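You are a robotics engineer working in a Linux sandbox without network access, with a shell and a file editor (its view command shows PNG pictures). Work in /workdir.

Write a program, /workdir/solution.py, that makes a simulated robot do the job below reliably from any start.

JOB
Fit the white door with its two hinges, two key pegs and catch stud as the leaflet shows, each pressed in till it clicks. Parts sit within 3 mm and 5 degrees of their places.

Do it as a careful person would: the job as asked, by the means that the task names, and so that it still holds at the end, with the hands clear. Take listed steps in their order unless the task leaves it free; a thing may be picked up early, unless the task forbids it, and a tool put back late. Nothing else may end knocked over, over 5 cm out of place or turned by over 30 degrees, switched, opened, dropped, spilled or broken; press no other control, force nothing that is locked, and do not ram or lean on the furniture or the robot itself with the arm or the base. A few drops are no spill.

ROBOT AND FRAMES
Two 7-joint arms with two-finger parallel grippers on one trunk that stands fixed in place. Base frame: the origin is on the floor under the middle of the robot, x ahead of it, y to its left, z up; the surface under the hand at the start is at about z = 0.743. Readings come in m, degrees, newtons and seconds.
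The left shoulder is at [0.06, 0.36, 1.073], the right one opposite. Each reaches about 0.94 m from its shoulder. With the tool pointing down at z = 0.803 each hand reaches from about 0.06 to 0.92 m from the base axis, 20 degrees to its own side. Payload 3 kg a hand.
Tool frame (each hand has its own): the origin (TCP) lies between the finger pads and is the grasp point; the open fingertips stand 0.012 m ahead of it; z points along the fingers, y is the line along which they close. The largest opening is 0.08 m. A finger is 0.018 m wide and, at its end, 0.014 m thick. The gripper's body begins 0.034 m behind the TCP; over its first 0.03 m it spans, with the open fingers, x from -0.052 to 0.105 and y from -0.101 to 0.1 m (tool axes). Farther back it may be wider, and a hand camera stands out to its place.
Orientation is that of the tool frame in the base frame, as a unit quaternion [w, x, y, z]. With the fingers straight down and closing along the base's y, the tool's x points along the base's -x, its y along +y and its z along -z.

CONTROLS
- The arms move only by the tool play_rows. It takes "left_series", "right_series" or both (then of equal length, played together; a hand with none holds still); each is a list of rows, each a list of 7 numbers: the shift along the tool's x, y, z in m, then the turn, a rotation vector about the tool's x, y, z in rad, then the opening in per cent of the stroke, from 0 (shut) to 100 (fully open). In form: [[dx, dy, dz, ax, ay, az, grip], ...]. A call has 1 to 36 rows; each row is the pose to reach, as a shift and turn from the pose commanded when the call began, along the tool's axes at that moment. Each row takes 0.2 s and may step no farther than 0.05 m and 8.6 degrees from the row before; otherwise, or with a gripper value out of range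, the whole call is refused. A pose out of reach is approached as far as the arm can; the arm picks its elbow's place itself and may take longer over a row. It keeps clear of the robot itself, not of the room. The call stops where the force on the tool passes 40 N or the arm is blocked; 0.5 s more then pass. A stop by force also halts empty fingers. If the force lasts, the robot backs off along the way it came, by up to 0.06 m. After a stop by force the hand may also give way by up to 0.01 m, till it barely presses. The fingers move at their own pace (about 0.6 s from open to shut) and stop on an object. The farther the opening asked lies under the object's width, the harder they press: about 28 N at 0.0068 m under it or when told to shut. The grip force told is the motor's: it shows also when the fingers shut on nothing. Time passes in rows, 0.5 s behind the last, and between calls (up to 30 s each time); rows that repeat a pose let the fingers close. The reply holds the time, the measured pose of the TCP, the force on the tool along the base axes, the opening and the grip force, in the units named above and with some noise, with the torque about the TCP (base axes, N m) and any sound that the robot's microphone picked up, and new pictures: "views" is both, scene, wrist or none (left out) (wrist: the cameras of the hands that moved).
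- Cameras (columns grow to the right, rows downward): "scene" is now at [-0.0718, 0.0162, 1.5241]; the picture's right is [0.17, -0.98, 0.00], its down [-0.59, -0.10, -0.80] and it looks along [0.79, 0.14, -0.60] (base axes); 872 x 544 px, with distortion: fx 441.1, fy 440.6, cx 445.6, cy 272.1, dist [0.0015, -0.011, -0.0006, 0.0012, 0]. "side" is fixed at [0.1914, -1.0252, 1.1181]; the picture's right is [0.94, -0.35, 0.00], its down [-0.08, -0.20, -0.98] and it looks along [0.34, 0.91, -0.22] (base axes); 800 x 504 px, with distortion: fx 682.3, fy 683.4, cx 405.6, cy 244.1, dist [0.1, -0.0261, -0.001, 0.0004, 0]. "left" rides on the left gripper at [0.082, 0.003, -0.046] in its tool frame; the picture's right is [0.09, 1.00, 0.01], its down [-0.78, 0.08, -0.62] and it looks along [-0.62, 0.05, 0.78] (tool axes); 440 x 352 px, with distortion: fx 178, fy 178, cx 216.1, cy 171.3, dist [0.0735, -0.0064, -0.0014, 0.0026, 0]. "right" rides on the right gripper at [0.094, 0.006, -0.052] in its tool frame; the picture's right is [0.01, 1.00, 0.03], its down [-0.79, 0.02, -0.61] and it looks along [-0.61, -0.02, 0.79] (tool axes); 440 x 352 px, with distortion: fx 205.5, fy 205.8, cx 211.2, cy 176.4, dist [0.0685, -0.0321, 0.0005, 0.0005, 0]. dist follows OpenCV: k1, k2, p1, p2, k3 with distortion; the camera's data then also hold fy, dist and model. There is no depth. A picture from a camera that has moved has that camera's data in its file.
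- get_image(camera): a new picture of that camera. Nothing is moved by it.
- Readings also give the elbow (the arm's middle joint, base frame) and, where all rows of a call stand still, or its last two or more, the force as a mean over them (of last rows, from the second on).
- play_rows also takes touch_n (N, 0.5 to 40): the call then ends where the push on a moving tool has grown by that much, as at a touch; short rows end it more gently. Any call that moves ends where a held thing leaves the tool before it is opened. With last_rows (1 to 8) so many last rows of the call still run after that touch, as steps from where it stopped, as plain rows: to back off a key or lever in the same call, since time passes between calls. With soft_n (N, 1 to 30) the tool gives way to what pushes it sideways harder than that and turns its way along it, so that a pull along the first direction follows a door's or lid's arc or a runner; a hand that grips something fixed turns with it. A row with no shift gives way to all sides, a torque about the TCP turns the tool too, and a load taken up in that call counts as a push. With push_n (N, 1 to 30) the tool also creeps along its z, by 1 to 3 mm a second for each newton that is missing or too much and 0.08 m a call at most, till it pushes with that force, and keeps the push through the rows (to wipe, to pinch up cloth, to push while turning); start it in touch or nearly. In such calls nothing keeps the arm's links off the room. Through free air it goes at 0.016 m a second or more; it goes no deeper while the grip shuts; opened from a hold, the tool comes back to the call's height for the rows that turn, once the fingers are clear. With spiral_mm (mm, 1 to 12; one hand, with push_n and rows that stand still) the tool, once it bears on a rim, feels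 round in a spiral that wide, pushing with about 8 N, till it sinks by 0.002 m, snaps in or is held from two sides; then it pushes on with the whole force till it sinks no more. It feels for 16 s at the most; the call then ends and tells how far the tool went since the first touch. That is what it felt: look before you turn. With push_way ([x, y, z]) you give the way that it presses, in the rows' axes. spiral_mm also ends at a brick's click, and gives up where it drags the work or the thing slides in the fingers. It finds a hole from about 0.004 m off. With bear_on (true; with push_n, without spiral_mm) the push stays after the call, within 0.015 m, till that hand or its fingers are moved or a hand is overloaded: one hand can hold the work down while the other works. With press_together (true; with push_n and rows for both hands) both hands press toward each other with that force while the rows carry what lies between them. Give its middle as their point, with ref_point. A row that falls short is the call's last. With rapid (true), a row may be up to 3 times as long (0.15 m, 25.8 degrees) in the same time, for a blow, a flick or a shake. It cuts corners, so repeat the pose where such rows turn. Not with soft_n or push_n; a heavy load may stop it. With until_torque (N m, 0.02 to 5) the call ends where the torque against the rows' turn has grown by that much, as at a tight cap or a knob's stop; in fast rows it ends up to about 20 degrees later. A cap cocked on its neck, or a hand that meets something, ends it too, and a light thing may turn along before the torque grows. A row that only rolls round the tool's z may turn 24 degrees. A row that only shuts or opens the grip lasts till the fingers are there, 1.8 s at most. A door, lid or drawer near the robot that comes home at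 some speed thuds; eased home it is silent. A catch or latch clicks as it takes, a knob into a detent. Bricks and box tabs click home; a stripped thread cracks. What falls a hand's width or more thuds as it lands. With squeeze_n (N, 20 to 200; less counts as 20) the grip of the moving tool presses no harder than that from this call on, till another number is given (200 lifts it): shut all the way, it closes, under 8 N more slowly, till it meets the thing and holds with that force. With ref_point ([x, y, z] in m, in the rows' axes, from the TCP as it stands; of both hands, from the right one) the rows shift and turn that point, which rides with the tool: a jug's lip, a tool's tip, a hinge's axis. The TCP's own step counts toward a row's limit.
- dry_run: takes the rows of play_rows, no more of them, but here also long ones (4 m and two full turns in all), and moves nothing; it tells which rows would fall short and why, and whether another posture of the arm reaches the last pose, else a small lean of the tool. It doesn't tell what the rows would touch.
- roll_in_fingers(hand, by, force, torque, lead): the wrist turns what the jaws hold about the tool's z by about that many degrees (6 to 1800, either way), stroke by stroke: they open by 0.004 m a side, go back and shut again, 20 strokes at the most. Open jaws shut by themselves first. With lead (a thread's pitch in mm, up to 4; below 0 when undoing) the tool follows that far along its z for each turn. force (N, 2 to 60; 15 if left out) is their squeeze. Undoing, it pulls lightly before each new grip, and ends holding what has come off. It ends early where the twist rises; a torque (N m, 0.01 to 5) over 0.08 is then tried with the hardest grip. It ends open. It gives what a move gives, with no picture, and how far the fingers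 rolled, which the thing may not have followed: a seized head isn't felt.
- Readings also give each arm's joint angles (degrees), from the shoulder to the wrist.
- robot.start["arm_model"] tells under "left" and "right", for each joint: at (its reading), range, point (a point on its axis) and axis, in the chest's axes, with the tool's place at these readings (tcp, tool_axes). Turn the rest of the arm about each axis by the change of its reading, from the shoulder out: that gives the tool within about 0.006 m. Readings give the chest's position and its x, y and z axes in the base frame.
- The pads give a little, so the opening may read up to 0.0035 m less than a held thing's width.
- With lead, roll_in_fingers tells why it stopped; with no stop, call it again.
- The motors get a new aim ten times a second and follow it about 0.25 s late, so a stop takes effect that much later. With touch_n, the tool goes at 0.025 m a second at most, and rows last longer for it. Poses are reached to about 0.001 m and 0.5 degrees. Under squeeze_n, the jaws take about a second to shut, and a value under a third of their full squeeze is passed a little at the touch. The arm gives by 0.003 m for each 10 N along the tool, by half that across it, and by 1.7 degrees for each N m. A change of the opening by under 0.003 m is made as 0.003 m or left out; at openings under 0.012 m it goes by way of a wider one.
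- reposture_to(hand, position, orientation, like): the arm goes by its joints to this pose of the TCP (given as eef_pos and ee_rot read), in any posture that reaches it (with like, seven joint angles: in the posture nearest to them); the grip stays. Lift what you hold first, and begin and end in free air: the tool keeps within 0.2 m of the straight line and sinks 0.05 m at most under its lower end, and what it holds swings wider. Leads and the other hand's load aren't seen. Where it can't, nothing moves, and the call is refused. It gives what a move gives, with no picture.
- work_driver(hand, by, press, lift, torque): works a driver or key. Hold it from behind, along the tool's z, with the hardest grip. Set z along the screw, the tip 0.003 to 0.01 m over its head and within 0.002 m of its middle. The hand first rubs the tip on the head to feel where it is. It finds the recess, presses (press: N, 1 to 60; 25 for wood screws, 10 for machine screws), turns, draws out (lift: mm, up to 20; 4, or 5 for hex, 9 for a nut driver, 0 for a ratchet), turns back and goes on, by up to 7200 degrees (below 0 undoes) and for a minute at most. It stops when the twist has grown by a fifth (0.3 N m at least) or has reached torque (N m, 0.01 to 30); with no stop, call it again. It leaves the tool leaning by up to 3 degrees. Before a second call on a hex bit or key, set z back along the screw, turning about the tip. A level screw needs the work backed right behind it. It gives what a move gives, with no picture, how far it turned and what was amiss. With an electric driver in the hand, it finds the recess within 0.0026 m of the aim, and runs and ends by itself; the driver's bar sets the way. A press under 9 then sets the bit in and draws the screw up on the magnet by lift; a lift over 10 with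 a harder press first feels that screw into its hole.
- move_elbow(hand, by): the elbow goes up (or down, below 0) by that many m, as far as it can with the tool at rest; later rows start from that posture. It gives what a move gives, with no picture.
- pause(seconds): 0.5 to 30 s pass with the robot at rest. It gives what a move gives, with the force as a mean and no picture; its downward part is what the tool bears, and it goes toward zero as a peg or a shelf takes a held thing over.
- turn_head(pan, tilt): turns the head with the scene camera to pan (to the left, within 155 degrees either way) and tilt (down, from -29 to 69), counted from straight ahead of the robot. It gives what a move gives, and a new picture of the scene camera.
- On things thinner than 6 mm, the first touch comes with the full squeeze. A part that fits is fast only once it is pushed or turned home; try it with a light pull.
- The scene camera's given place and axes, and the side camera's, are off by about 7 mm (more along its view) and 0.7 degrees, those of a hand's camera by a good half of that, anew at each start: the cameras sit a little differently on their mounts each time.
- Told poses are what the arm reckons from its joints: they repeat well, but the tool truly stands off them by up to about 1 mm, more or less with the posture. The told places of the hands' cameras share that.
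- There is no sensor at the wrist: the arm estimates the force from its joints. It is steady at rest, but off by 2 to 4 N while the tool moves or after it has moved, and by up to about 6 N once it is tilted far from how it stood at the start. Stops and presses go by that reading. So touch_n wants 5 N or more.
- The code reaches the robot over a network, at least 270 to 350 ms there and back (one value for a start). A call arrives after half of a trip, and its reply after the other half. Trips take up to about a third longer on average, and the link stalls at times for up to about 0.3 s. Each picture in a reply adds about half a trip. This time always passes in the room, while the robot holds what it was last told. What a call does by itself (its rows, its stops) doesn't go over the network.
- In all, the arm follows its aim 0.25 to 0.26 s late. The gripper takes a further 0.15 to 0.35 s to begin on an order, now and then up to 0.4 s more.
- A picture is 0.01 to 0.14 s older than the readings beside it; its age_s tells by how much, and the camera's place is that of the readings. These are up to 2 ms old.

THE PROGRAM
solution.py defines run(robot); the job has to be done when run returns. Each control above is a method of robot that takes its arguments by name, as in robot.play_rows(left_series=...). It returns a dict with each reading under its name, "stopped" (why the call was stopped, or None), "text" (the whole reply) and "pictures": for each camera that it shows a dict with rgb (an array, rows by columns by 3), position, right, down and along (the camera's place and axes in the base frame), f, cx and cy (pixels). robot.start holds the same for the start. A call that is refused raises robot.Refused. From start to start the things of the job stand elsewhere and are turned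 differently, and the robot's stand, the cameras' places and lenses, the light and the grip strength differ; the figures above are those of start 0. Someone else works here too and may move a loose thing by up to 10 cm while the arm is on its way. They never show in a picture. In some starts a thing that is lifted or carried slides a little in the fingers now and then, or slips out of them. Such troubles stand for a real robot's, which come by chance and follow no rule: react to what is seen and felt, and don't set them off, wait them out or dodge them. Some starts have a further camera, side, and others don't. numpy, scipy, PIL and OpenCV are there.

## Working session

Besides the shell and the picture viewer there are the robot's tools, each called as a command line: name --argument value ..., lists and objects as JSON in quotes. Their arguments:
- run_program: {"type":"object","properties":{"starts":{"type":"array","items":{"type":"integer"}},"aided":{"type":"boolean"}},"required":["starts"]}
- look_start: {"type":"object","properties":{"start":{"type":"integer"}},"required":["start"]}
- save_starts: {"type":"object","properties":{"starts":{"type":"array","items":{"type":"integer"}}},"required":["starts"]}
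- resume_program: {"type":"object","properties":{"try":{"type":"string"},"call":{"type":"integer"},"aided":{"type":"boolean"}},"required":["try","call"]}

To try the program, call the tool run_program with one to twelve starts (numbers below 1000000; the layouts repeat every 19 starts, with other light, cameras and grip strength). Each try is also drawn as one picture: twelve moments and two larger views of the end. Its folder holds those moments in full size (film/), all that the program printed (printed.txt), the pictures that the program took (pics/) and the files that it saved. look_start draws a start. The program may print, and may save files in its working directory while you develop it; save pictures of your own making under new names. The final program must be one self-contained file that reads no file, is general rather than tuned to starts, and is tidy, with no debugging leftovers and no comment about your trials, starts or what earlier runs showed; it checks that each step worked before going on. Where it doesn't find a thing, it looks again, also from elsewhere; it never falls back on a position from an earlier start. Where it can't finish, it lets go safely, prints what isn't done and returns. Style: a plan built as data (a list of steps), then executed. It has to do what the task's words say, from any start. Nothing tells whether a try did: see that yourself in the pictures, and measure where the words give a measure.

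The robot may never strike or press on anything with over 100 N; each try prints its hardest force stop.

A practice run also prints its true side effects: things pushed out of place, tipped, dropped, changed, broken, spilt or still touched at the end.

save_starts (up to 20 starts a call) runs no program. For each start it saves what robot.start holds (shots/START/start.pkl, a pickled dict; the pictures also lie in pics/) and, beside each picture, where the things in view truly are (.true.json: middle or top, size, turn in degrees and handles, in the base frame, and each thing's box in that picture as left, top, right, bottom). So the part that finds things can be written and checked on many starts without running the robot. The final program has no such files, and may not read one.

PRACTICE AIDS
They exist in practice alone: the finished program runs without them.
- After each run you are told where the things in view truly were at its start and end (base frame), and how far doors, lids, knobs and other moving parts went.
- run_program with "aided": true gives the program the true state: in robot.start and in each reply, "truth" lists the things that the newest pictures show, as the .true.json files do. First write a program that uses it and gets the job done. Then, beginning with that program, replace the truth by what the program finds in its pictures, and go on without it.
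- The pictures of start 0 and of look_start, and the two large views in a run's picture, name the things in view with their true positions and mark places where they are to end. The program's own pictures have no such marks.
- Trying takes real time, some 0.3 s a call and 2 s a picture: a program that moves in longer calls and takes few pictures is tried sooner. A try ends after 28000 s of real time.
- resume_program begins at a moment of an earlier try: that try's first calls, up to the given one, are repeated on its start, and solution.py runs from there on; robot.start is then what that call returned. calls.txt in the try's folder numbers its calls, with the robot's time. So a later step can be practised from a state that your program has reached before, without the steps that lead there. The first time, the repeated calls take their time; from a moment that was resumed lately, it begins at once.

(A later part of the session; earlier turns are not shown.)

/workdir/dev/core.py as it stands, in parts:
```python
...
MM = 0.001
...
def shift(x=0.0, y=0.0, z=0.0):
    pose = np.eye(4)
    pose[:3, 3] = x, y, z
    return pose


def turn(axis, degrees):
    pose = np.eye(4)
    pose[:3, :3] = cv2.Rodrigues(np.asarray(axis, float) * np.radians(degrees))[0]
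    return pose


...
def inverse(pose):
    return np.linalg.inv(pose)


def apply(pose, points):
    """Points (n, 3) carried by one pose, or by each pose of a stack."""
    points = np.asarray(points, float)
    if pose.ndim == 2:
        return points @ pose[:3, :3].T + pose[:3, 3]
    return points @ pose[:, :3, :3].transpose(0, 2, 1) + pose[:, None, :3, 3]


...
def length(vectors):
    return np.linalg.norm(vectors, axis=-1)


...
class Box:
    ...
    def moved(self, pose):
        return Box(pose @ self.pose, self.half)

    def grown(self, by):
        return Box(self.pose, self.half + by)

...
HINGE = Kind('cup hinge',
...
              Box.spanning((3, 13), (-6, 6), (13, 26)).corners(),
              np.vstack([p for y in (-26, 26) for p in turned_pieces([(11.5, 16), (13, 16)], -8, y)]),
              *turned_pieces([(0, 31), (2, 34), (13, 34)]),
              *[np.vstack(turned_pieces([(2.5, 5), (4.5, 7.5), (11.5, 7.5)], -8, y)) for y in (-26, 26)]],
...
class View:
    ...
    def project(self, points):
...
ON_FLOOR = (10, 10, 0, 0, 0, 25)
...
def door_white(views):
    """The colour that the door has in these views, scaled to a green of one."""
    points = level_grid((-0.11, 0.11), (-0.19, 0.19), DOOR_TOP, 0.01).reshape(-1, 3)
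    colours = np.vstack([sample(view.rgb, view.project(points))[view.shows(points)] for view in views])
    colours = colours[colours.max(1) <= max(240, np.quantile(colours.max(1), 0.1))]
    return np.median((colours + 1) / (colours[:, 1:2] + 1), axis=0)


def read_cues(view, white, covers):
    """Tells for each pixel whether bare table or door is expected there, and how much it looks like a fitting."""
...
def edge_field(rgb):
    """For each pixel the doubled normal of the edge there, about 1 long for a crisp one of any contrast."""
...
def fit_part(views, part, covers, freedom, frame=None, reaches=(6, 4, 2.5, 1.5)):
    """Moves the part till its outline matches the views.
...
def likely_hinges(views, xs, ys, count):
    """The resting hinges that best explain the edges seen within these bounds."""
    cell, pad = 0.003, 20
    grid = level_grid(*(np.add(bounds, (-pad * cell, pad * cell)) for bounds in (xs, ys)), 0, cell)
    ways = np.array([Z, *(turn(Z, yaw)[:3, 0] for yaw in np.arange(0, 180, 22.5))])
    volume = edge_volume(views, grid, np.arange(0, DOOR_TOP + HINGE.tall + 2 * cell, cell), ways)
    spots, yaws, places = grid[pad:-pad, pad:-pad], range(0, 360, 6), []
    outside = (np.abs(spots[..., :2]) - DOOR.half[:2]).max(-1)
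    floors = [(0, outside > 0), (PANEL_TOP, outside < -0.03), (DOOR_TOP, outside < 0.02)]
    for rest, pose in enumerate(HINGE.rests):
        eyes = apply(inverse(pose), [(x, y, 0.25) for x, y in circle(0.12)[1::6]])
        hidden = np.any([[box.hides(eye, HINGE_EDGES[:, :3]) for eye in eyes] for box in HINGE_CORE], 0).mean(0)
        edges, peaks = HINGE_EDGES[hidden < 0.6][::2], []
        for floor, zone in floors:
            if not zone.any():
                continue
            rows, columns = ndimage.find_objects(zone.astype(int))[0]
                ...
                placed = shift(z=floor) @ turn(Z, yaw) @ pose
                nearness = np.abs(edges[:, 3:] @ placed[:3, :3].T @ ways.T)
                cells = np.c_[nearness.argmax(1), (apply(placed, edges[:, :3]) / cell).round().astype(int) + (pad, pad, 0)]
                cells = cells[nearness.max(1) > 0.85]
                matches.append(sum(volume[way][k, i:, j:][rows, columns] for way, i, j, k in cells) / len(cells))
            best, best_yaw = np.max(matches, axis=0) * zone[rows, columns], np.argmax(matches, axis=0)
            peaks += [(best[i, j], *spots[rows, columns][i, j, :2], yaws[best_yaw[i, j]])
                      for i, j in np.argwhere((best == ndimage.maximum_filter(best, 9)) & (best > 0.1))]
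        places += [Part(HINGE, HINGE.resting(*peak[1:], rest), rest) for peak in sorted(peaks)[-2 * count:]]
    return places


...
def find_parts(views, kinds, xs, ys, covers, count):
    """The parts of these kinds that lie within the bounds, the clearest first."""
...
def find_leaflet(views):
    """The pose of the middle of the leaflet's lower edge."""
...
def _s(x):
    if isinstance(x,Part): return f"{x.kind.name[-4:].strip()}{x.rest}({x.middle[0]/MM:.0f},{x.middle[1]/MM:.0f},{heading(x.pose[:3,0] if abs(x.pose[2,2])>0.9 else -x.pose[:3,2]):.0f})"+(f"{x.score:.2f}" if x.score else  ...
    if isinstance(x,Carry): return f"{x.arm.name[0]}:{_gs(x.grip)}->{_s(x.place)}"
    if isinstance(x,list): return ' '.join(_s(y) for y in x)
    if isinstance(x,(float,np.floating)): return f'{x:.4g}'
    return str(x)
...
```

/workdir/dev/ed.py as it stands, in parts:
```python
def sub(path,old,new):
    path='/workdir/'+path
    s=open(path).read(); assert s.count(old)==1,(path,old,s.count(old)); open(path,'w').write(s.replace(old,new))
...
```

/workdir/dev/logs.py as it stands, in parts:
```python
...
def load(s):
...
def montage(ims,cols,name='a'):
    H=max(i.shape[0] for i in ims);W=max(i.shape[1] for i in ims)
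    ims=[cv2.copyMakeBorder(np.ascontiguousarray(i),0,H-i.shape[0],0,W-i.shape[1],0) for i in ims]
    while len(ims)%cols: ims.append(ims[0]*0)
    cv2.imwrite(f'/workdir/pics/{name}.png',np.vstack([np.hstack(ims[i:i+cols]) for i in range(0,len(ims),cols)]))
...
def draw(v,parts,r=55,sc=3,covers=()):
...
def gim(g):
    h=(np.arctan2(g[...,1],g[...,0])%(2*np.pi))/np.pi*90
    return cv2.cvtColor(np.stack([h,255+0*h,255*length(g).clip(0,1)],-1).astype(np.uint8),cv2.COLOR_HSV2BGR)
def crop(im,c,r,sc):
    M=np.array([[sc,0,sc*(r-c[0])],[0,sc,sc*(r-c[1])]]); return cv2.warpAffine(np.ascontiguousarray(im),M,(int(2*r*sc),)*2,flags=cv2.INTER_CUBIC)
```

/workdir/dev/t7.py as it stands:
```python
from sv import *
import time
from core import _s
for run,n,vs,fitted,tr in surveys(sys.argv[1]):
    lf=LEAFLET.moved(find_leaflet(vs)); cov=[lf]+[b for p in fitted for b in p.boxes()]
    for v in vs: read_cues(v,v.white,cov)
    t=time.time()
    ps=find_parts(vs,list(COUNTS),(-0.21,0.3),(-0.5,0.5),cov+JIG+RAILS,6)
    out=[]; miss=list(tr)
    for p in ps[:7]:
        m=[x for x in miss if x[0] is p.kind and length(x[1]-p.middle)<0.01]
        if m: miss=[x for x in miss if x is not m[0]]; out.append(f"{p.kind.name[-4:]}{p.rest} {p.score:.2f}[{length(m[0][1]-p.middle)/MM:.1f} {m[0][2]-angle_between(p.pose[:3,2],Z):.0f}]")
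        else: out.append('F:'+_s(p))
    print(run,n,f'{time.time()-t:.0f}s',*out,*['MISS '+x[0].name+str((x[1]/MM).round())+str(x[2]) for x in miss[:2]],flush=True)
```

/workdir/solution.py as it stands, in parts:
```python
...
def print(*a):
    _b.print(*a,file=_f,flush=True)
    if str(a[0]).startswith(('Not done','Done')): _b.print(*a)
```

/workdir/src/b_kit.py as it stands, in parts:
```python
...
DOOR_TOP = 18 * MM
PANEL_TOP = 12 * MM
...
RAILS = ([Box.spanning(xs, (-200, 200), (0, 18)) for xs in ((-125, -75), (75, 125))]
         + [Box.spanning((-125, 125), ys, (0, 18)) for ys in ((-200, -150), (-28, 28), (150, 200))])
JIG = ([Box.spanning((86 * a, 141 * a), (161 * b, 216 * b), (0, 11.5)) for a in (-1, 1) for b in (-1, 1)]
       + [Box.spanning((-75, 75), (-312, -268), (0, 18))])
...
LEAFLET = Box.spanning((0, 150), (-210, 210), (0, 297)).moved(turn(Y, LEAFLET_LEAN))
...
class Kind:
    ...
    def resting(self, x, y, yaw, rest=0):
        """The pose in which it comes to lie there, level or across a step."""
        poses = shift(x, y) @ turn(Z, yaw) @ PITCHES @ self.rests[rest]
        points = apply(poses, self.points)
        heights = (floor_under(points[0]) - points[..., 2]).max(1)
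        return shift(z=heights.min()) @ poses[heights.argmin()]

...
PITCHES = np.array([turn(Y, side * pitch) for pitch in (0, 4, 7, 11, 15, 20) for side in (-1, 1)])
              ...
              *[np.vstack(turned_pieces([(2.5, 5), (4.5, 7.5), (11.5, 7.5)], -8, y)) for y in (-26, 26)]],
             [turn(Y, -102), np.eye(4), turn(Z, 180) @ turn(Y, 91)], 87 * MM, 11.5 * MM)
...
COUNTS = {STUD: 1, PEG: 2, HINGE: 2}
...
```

View /workdir/pics/a.png

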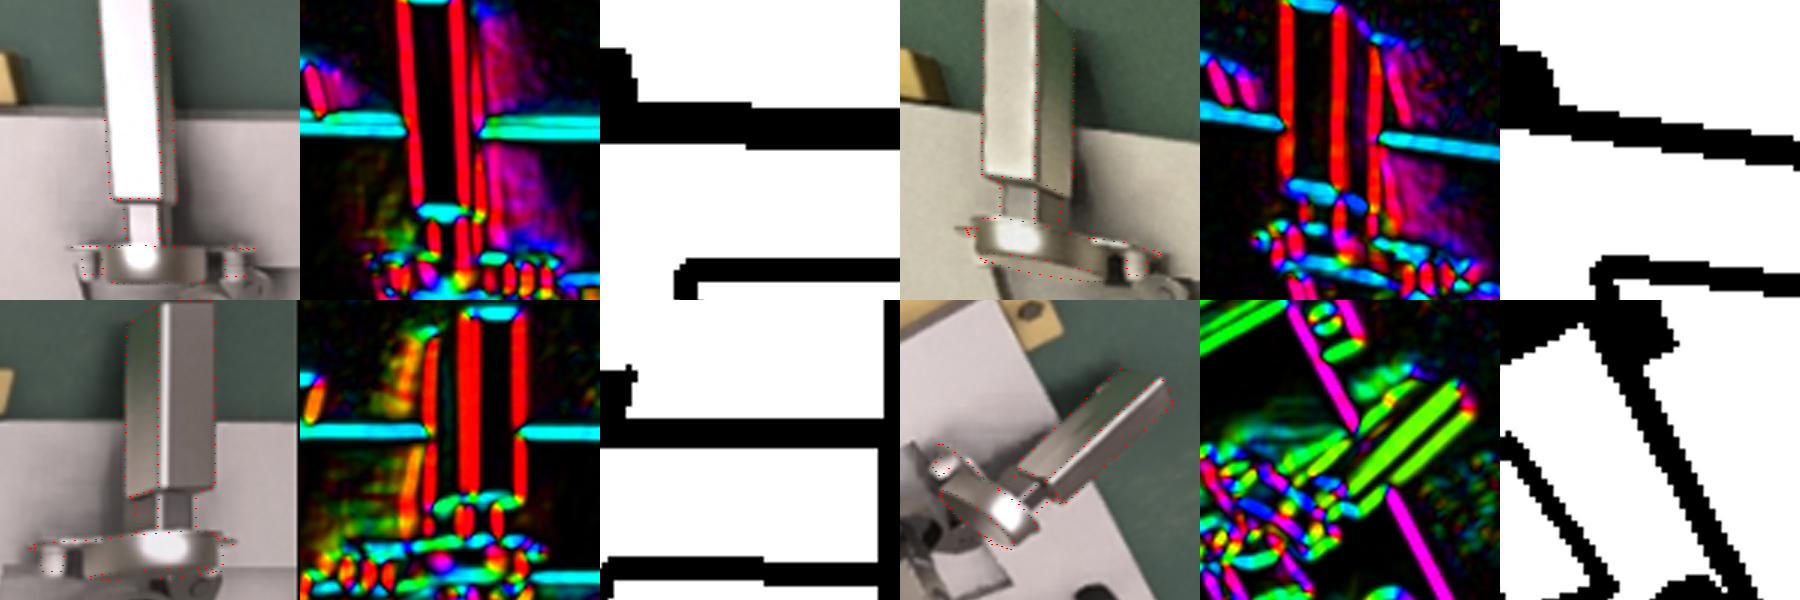

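```bash
cd /workdir/dev && cat > /tmp/e1.py <<'EOF'
from ed import *
sub('src/e_find.py',"[(0, outside > 0), (PANEL_TOP, outside < -0.03), (DOOR_TOP, outside < 0.02)]","[(0, outside > 0), (0.006, abs(outside) < 0.04), (PANEL_TOP, outside < 0.03), (DOOR_TOP, outside < 0.01)]")
sub('src/b_kit.py',"""        poses = shift(x, y) @ turn(Z, yaw) @ PITCHES @ self.rests[rest]
""","""        poses = turn(Z, yaw) @ PITCHES @ self.rests[rest]
        poses[:, :3, 3] = (x, y, 0) - poses[:, :3, :3] @ self.middle
""")
sub('src/e_find.py',"[-2 * count:]]","[-3 * count:]]")
sub('src/b_kit.py',"[turn(Y, -102), ","[turn(Y, -102.5), ")
EOF
PYTHONPATH=. python /tmp/e1.py && ./build.sh && python t7.py '012_start[01]' | tail -4 & cd /workdir/dev; sleep 1; cat > t_find.py <<'EOF'
from logs import *
from core import _s
import time,sys
for s in S:
    log=load(s)
    lf=find_leaflet([v for h in('left','right') for v in (log[h]['cal'][0],log[h]['survey'][1])]); cov=[LEAFLET.moved(lf)]; vs=[]
    for h in('right','left'):
        d=log[h]; w=door_white(d['cal'])
        for v in d['survey']: v.screens=[b.grown(0.002) for b in v.screens]; read_cues(v,w,cov); vs.append(v)
    ps=find_parts(vs,list(COUNTS),(-0.21,0.3),(-0.48,0.5),cov+JIG+RAILS,4)
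    tr=[(x['name'],apply(inverse(d['bench']),x['centre'])) for x in log['truth']]
    out=[]
    for p in ps[:7]:
        e=min(length(c-p.middle)+(n!=p.kind.name) for n,c in tr)
        out.append(f"{p.kind.name[-4:]}{p.rest} {p.score:.2f}[{e/MM:.1f}]" if e<0.006 else 'F:'+_s(p))
    print(s,*out,flush=True)
EOF
python t_find.py; wait
```

```text
0  peg0 0.78[0.7] stud0 0.76[0.6]  peg0 0.74[0.6] inge0 0.70[0.1] inge0 0.63[1.0] F:inge0(49,302,-158)0.30 F:inge2(151,-269,-95)0.23
1 inge0 0.79[1.9]  peg0 0.75[1.4] stud0 0.74[0.9] inge0 0.69[1.6]  peg0 0.66[1.5] F:stud0(279,199,30)0.29
2  peg0 0.80[1.2] inge0 0.80[0.5] stud0 0.74[0.5]  peg0 0.70[0.9] inge0 0.60[0.9] F:stud0(243,211,9)0.27
3 stud0 0.84[0.8] inge0 0.82[0.6]  peg0 0.77[0.7] inge0 0.73[0.5]  peg0 0.69[1.5] F:stud0(220,190,177)0.27
4 inge0 0.72[1.4] inge0 0.68[1.5] stud0 0.62[1.6]  peg0 0.58[1.3]  peg0 0.51[1.4] F:stud0(241,169,10)0.32
5  peg0 0.83[1.8] inge0 0.76[2.3]  peg0 0.76[2.0] stud0 0.74[1.1] inge0 0.56[2.4]
6 inge0 0.78[1.9] inge0 0.76[2.1]  peg0 0.69[1.4] stud0 0.67[1.5]  peg0 0.65[1.8] F:peg1(89,-269,-160)0.25
7  peg0 0.87[1.4] stud0 0.77[1.0]  peg0 0.70[0.8] inge0 0.69[1.5] inge0 0.67[1.2] F:inge1(-93,-308,84)0.22
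8 inge0 0.73[0.3] inge0 0.71[0.0]  peg0 0.71[0.4]  peg0 0.71[0.4] stud0 0.67[1.1] F:peg1(32,-265,164)0.31
9 stud0 0.75[0.9] inge0 0.73[0.7]  peg0 0.73[0.9]  peg0 0.68[1.6] inge0 0.67[0.6] F:stud0(249,198,-0)0.31
10  peg0 0.87[1.3]  peg0 0.81[1.1] stud0 0.78[0.5] inge0 0.71[0.8] inge0 0.63[0.6]
11 inge0 0.78[0.9]  peg0 0.75[1.4]  peg0 0.72[1.9] stud0 0.70[1.1] inge0 0.50[0.8]
12 inge0 0.81[1.3] stud0 0.77[0.8] inge0 0.73[0.8]  peg0 0.73[0.8]  peg0 0.63[0.6] F:stud0(206,198,23)0.24 F:inge0(-55,-366,1)0.21
012_start0 4 8s inge0 0.70[1.3 -0] inge1 0.60[1.1 0] F:stud0(275,158,-153)0.22 F:inge2(156,-501,-6)0.22
012_start1 0 9s inge0 0.80[1.8 0]  peg0 0.77[2.0 -0] stud0 0.76[1.5 0]  peg0 0.66[1.8 -0] inge0 0.66[1.6 0] F:stud0(286,198,15)0.28 F:stud0(241,199,8)0.22
012_start1 1 9s inge0 0.66[1.6 0] inge0 0.66[1.4 0] F:stud0(284,198,12)0.27 F:inge2(159,-502,-3)0.26 F:stud0(244,198,178)0.21
012_start1 2 9s inge2 0.36[7.4 9] F:stud0(284,198,13)0.28 F:inge2(159,-504,-0)0.26 F:stud0(233,195,20)0.21 MISS cup hinge[-4. 86. 43.]105
13 inge0 0.75[0.5]  peg0 0.74[0.5]  peg0 0.72[1.1] inge0 0.72[1.1] stud0 0.66[0.7]
14  peg0 0.87[1.9] inge0 0.77[1.9]  peg0 0.76[2.5] stud0 0.73[0.9] F:inge2(27,381,-63)0.59 F:stud0(247,199,3)0.29 F:stud0(280,202,24)0.22
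15 stud0 0.81[2.3] inge0 0.78[2.0]  peg0 0.69[2.5]  peg0 0.68[2.4] inge0 0.55[2.1] F:stud0(278,212,21)0.33 F:inge2(-62,291,-105)0.29
16 stud0 0.78[0.4] inge0 0.72[1.3]  peg0 0.66[1.0] inge0 0.57[1.6]  peg0 0.55[1.7] F:stud0(228,207,179)0.23
17 inge0 0.82[1.2] stud0 0.81[1.4]  peg0 0.77[1.3]  peg0 0.71[1.4] inge0 0.68[1.2] F:inge1(215,268,93)0.34 F:inge1(177,285,-90)0.28
18 inge0 0.81[1.5] inge0 0.79[1.7] stud0 0.75[1.2]  peg0 0.74[1.4]  peg0 0.74[2.1] F:inge1(152,316,-85)0.24
```

```bash
cd /workdir/dev && cat > t8.py <<'EOF'
from logs import *
from core import _s
log=load(14); d=log['left']; w=door_white(d['cal']); vs=d['survey']; ims=[]
for v in vs: read_cues(v,w,[])
print([apply(inverse(d['bench']),x['centre']) for x in log['truth'] if x['name']==HINGE.name])
G=likely_hinges(vs,(-0.03,0.08),(0.33,0.43),2)
F=[fit_part(vs,g,[],ON_FLOOR) for g in G]
for g,f in zip(G,F): print(_s(g),_s(f))
F=[max([f for f in F if f.rest==r],key=lambda f:f.score) for r in(0,2)]
for v in vs:
    c=v.project(F[0].middle)
    ims+=[draw(v,F[:1],50,3),draw(v,F[1:],50,3),crop(gim(edge_field(v.rgb)),c,50,3)]
montage(ims,6)
EOF
python t8.py
```

```text
[array([-0.041 ,  0.347 ,  0.0082]), array([0.028 , 0.3789, 0.0082])]
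inge0(45,348,-162) inge0(44,346,-161)0.21
inge0(30,339,-156) inge0(29,338,-156)0.24
inge0(15,405,126) inge0(13,404,124)0.15
inge0(-30,351,6) inge0(-28,348,2)0.31
inge0(30,378,-66) inge0(28,378,-65)0.56
inge1(-30,354,-96) inge1(-32,355,-93)0.21
inge1(-9,336,-42) inge1(-7,335,-35)0.14
inge1(27,330,144) inge1(31,332,144)0.22
inge2(18,360,-78) inge2(16,360,-76)0.22
inge2(-27,330,-0) inge2(-30,330,-0)0.23
inge2(30,339,-156) inge2(31,339,-157)0.26
inge2(-30,351,6) inge2(-30,348,2)0.31
inge2(18,408,120) inge2(17,406,118)0.22
inge2(30,381,-66) inge2(30,382,-63)0.48
```

View /workdir/pics/a.png

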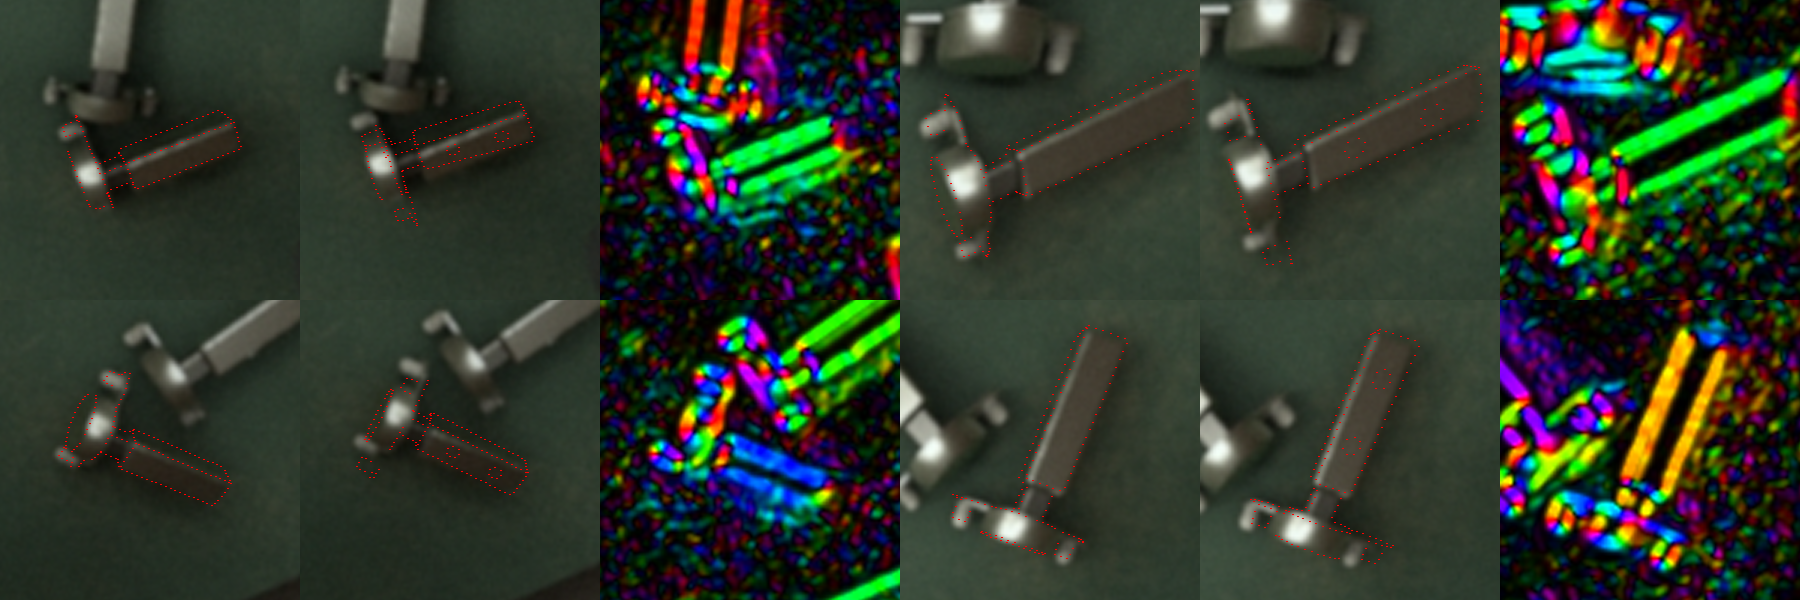

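```bash
cd /workdir; ls src dev; wc -l src/*.py; cat src/a_base.py src/b_kit.py
```

```text
dev:
build.sh
core.py
dbg.py
ed.py
ex1.py
ex2.py
ex3.py
ex4.py
ex5.py
hw.py
layouts.pkl
lib0.py
logs.py
maps.py
mklay.py
mkres.py
mont.py
o1.txt
o2.txt
off.py
res.sh
show.py
sv.py
t1.py
t10.py
t11.py
t2.py
t3.py
t4.py
t5.py
t6.py
t7.py
t8.py
t9.py
t_find.py
util.py
why.py

src:
a_base.py
b_kit.py
c_arm.py
d_view.py
e_find.py
f_cell.py
g_grips.py
h_skills.py
i_main.py
  130 src/a_base.py
  147 src/b_kit.py
  354 src/c_arm.py
  175 src/d_view.py
  306 src/e_find.py
  118 src/f_cell.py
  179 src/g_grips.py
  240 src/h_skills.py
   40 src/i_main.py
 1689 total
"""Fits a key cupboard door with its catch stud, two key pegs and two cup hinges.

All work is reckoned in the bench frame, which is measured anew from the door's holes:
its origin is on the table under the door's middle, x points to the hinge side, z up.
A part's own frame has z along its axis, from the end that goes into the door.
"""
import itertools
import re
from dataclasses import dataclass, replace

import cv2
import numpy as np
from scipy import ndimage
from scipy.optimize import least_squares
from scipy.spatial.transform import Rotation

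MM = 0.001
X, Y, Z = np.eye(3)


class Trouble(Exception):
    """A step did not go as planned."""


# ---------------------------------------------------------------- geometry

def shift(x=0.0, y=0.0, z=0.0):
    pose = np.eye(4)
    pose[:3, 3] = x, y, z
    return pose


def turn(axis, degrees):
    pose = np.eye(4)
    pose[:3, :3] = cv2.Rodrigues(np.asarray(axis, float) * np.radians(degrees))[0]
    return pose


def nudge(six):
    """The pose made of a shift in mm and a rotation vector in degrees."""
    pose = turn(six[3:], 1.0)
    pose[:3, 3] = np.asarray(six[:3]) * MM
    return pose


def inverse(pose):
    return np.linalg.inv(pose)


def apply(pose, points):
    """Points (n, 3) carried by one pose, or by each pose of a stack."""
    points = np.asarray(points, float)
    if pose.ndim == 2:
        return points @ pose[:3, :3].T + pose[:3, 3]
    return points @ pose[:, :3, :3].transpose(0, 2, 1) + pose[:, None, :3, 3]


def rotvec(pose):
    return Rotation.from_matrix(pose[..., :3, :3]).as_rotvec()


def length(vectors):
    return np.linalg.norm(vectors, axis=-1)


def heading(vector):
    return np.degrees(np.arctan2(vector[1], vector[0]))


def angle_between(a, b):
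    return np.degrees(np.arccos(np.clip(np.dot(a, b) / (length(a) * length(b)), -1, 1)))


def gap(a, b):
    """Distance in m and angle in degrees between two poses."""
    return length(a[:3, 3] - b[:3, 3]), np.degrees(length(rotvec(inverse(a) @ b)))


@dataclass
class Box:
    pose: np.ndarray
    half: np.ndarray

    @staticmethod
    def spanning(xs, ys, zs):
        """The box between the given bounds in mm."""
        bounds = np.array([xs, ys, zs], float) * MM
        return Box(shift(*bounds.mean(1)), np.ptp(bounds, axis=1) / 2)

    def moved(self, pose):
        return Box(pose @ self.pose, self.half)

    def grown(self, by):
        return Box(self.pose, self.half + by)

    def corners(self):
        return apply(self.pose, np.array(list(itertools.product((-1, 1), repeat=3))) * self.half)

    def skin(self, spacing):
        """Points that cover the box's surface."""
        ticks = [np.linspace(-1, 1, int(np.ceil(2 * h / spacing)) + 1) for h in self.half]
        grid = np.array(list(itertools.product(*ticks)))
        return apply(self.pose, grid[np.abs(grid).max(1) == 1] * self.half)

    def distance(self, points):
        out = np.abs((points - self.pose[:3, 3]) @ self.pose[:3, :3]) - self.half
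        deepest = np.maximum(np.maximum(out[..., 0], out[..., 1]), out[..., 2])
        out = np.maximum(out, 0)
        return np.sqrt(np.einsum('...i,...i', out, out)) + np.minimum(deepest, 0)

    def hides(self, eye, points):
        """Which of the points lie in or behind the box as seen from the eye."""
        start = (eye - self.pose[:3, 3]) @ self.pose[:3, :3]
        way = (points - eye) @ self.pose[:3, :3] + 1e-12
        a, b = (-self.half - start) / way, (self.half - start) / way
        enters, leaves = np.minimum(a, b).max(-1), np.maximum(a, b).min(-1)
        return (enters < leaves) & (enters < 1) & (leaves > 0)


def clearance(points, boxes, radii=0.0, cap=0.05):
    """For each set of spheres (sets, n, 3), its least distance from the boxes, up to the cap."""
    least = np.full(len(points), cap)
    middle = points.mean(1)
    reach = (length(points - middle[:, None]) + radii).max(1)
    for box in boxes:
        near = np.flatnonzero(box.distance(middle) - reach < least)
        if len(near):
            least[near] = np.minimum(least[near], (box.distance(points[near]) - radii).min(1))
    return least


# ---------------------------------------------------------------- the door, its bench and the fittings

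DOOR_TOP = 18 * MM
PANEL_TOP = 12 * MM
STUD_HOLE = (-102, 0, 7)
PEG_HOLES = [(35, 0, 10), (-35, 0, 10)]
CUP_HOLES = [(102.5, -130, 35), (102.5, 130, 35)]
DOWEL_HOLES = [(x - 8, y + side, 8) for x, y, _ in CUP_HOLES for side in (-26, 26)]
HOLES = np.array([STUD_HOLE, *PEG_HOLES, *CUP_HOLES, *DOWEL_HOLES]) * MM

TABLE_HEIGHT = 0.743
TABLE_FRONT = -0.2
TABLE = Box.spanning((-205, 600), (-1500, 520), (-60, 0))
WORK_AREA = Box.spanning((-205, 300), (-500, 500), (0, 40))
DOOR = Box.spanning((-125, 125), (-200, 200), (0, 18))
PANELS = Box.spanning((-125, 125), (-200, 200), (0, PANEL_TOP / MM))
RAILS = ([Box.spanning(xs, (-200, 200), (0, 18)) for xs in ((-125, -75), (75, 125))]
         + [Box.spanning((-125, 125), ys, (0, 18)) for ys in ((-200, -150), (-28, 28), (150, 200))])
JIG = ([Box.spanning((86 * a, 141 * a), (161 * b, 216 * b), (0, 11.5)) for a in (-1, 1) for b in (-1, 1)]
       + [Box.spanning((-75, 75), (-312, -268), (0, 18))])
ROOM = [Box.spanning((-1500, 900), (490, 900), (-700, 1500)),
        Box.spanning((420, 900), (-1500, 900), (-700, 1500)),
        Box.spanning((-150, 600), (-1500, -640), (0, 200)),
        Box.spanning((120, 600), (-1500, -560), (0, 320))]

LEAFLET_LEAN = 27
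LEAFLET = Box.spanning((0, 150), (-210, 210), (0, 297)).moved(turn(Y, LEAFLET_LEAN))


def turned_pieces(profile, x=0.0, y=0.0):
    """The convex pieces of a round body with the given (height, diameter) profile in mm."""
    angles = np.linspace(0, 2 * np.pi, 20, endpoint=False)
    rings = [np.stack([x + d / 2 * np.cos(angles), y + d / 2 * np.sin(angles), z + 0 * angles], 1) * MM
             for z, d in profile]
    return [np.vstack(pair) for pair in zip(rings, rings[1:]) if pair[0][0, 2] != pair[1][0, 2]]


def wire(corners):
    """Points along a line with these corners in mm, each followed by the line's direction there."""
    sides = np.diff(np.array(corners, float), axis=0)
    run = np.r_[0, np.cumsum(length(sides))]
    marks = np.arange(run[-1] % 3 / 2 + 1.5, run[-1] - 1, 3)
    side = np.searchsorted(run, marks) - 1
    along = sides[side] / length(sides[side])[:, None]
    return np.hstack([(np.array(corners)[side] + along * (marks - run[side])[:, None]) * MM, along])


def circle(radius):
    return [(radius * np.cos(angle), radius * np.sin(angle)) for angle in np.linspace(0, 2 * np.pi, 49)]


@dataclass(eq=False)
class Kind:
    """A kind of fitting. Its rests are the poses in which it can stay on a level top, the usual one first."""
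    name: str
    pieces: list
    rests: list
    tall: float
    sunk: float

    def __post_init__(self):
        self.points = np.vstack(self.pieces)
        self.middle = np.array([0, 0, self.tall / 2])
        self.boxes = [Box(shift(*(p.min(0) + p.max(0)) / 2), np.ptp(p, axis=0) / 2) for p in self.pieces]
        centred = [rest @ shift(*-self.middle) for rest in self.rests]
        self.rests = [shift(z=-apply(rest, self.points)[:, 2].min()) @ rest for rest in centred]

    def resting(self, x, y, yaw, rest=0):
        """The pose in which it comes to lie there, level or across a step."""
        poses = turn(Z, yaw) @ PITCHES @ self.rests[rest]
        poses[:, :3, 3] = (x, y, 0) - poses[:, :3, :3] @ self.middle
        points = apply(poses, self.points)
        heights = (floor_under(points[0]) - points[..., 2]).max(1)
        return shift(z=heights.min()) @ poses[heights.argmin()]

    def seat(self, hole):
        return shift(hole[0] * MM, hole[1] * MM, DOOR_TOP - self.sunk)


def floor_under(points):
    """Height of what lies under each point."""
    flat = points * (1, 1, 0) + 0.005 * Z
    return np.max([(box.distance(flat) < -0.002) * 2 * box.half[2] for box in (PANELS, *RAILS, *JIG)], axis=0)


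PITCHES = np.array([turn(Y, side * pitch) for pitch in (0, 4, 7, 11, 15, 20) for side in (-1, 1)])
STUD = Kind('catch stud',
            turned_pieces([(0, 3.7), (2, 6.7), (11, 6.7), (11, 16), (22.5, 16), (22.5, 6.5), (27, 6.5),
                           (30, 10.5), (37, 3)]),
            [turn(Y, -90)], 37 * MM, 11 * MM)
PEG = Kind('key peg',
           turned_pieces([(0, 6), (2.5, 9.7), (12, 9.7), (12, 18), (15, 18), (21, 13), (41, 13), (46, 21),
                          (49.5, 21), (53, 13)]),
           [turn(Y, -87.3), turn(Y, 180)], 53 * MM, 12 * MM)
HINGE = Kind('cup hinge',
             [Box.spanning((0.5, 15.5), (-8.5, 8.5), (26, 87)).skin(0.006),
              Box.spanning((3, 13), (-6, 6), (13, 26)).corners(),
              np.vstack([p for y in (-26, 26) for p in turned_pieces([(11.5, 16), (13, 16)], -8, y)]),
              *turned_pieces([(0, 31), (2, 34), (13, 34)]),
              *[np.vstack(turned_pieces([(2.5, 5), (4.5, 7.5), (11.5, 7.5)], -8, y)) for y in (-26, 26)]],
             [turn(Y, -102.5), np.eye(4), turn(Z, 180) @ turn(Y, 91)], 87 * MM, 11.5 * MM)
ARM_SECTION = [(0.9, -8.4), (0.9, 8.4), (15, 8.4), (15, -8.4), (0.9, -8.4)]
WING = [(-17, 17), (-16.5, 26), (-12, 32), (-7.5, 34), (1, 27), (4, 17)]
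HINGE_EDGES = np.vstack([wire(line) for line in (
    *([(x, y, 27), (x, y, 87)] for x, y in ARM_SECTION[1:]),
    *([(x, y, z) for x, y in ARM_SECTION] for z in (26.9, 86.8)),
    *([(x, y, 13), (x, y, 26)] for x in (2, 11.6) for y in (-5.6, 5.6)),
    *([(x, y, z) for x, y in circle(16.6)] for z in (0.8, 12.5)),
    *([(x, side * y, 12.5) for x, y in WING] for side in (-1, 1)),
    *([(-8, y - 3.7, 11), (-8, y - 3.7, 3), (-8, y + 3.7, 3), (-8, y + 3.7, 11)] for y in (-26, 26)),
    *([(0, y, z + screw) for y, z in circle(3.5)] for screw in (45.3, 71.3)))])
HINGE_CORE = [Box.spanning((1.1, 14.8), (-8.2, 8.2), (27.1, 86.6)), Box.spanning((2.2, 11.4), (-5.4, 5.4), (10, 27)),
              Box.spanning((-15, 0), (-27, 27), (11.5, 12.3)),
              *(Box.spanning((-15.7, 15.7), (-4.2, 4.2), (1, 12)).moved(turn(Z, yaw)) for yaw in range(0, 180, 30))]
COUNTS = {STUD: 1, PEG: 2, HINGE: 2}


@dataclass(eq=False)
class Part:
    kind: Kind
    pose: np.ndarray
    rest: int = 0
    score: float = 0.0
    clicked: bool = False

    @property
    def middle(self):
        return apply(self.pose, self.kind.middle)

    def boxes(self):
        return [box.moved(self.pose) for box in self.kind.boxes]

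    def skin(self):
        return np.vstack([box.skin(0.01) for box in self.boxes()])


def rested(part):
    """The part as it would rest at its place."""
    yaw = heading((part.pose @ inverse(part.kind.rests[part.rest]))[:3, 0])
    return replace(part, pose=part.kind.resting(*part.middle[:2], yaw, part.rest))


def strayed(part, other):
    """How far apart the ends of two placings of a part are."""
    ends = [[0, 0, 0], [0, 0, part.kind.tall]] + [[0, 0.03, 0]] * (part.kind is HINGE)
    return length(apply(part.pose, ends) - apply(other.pose, ends)).max()
```

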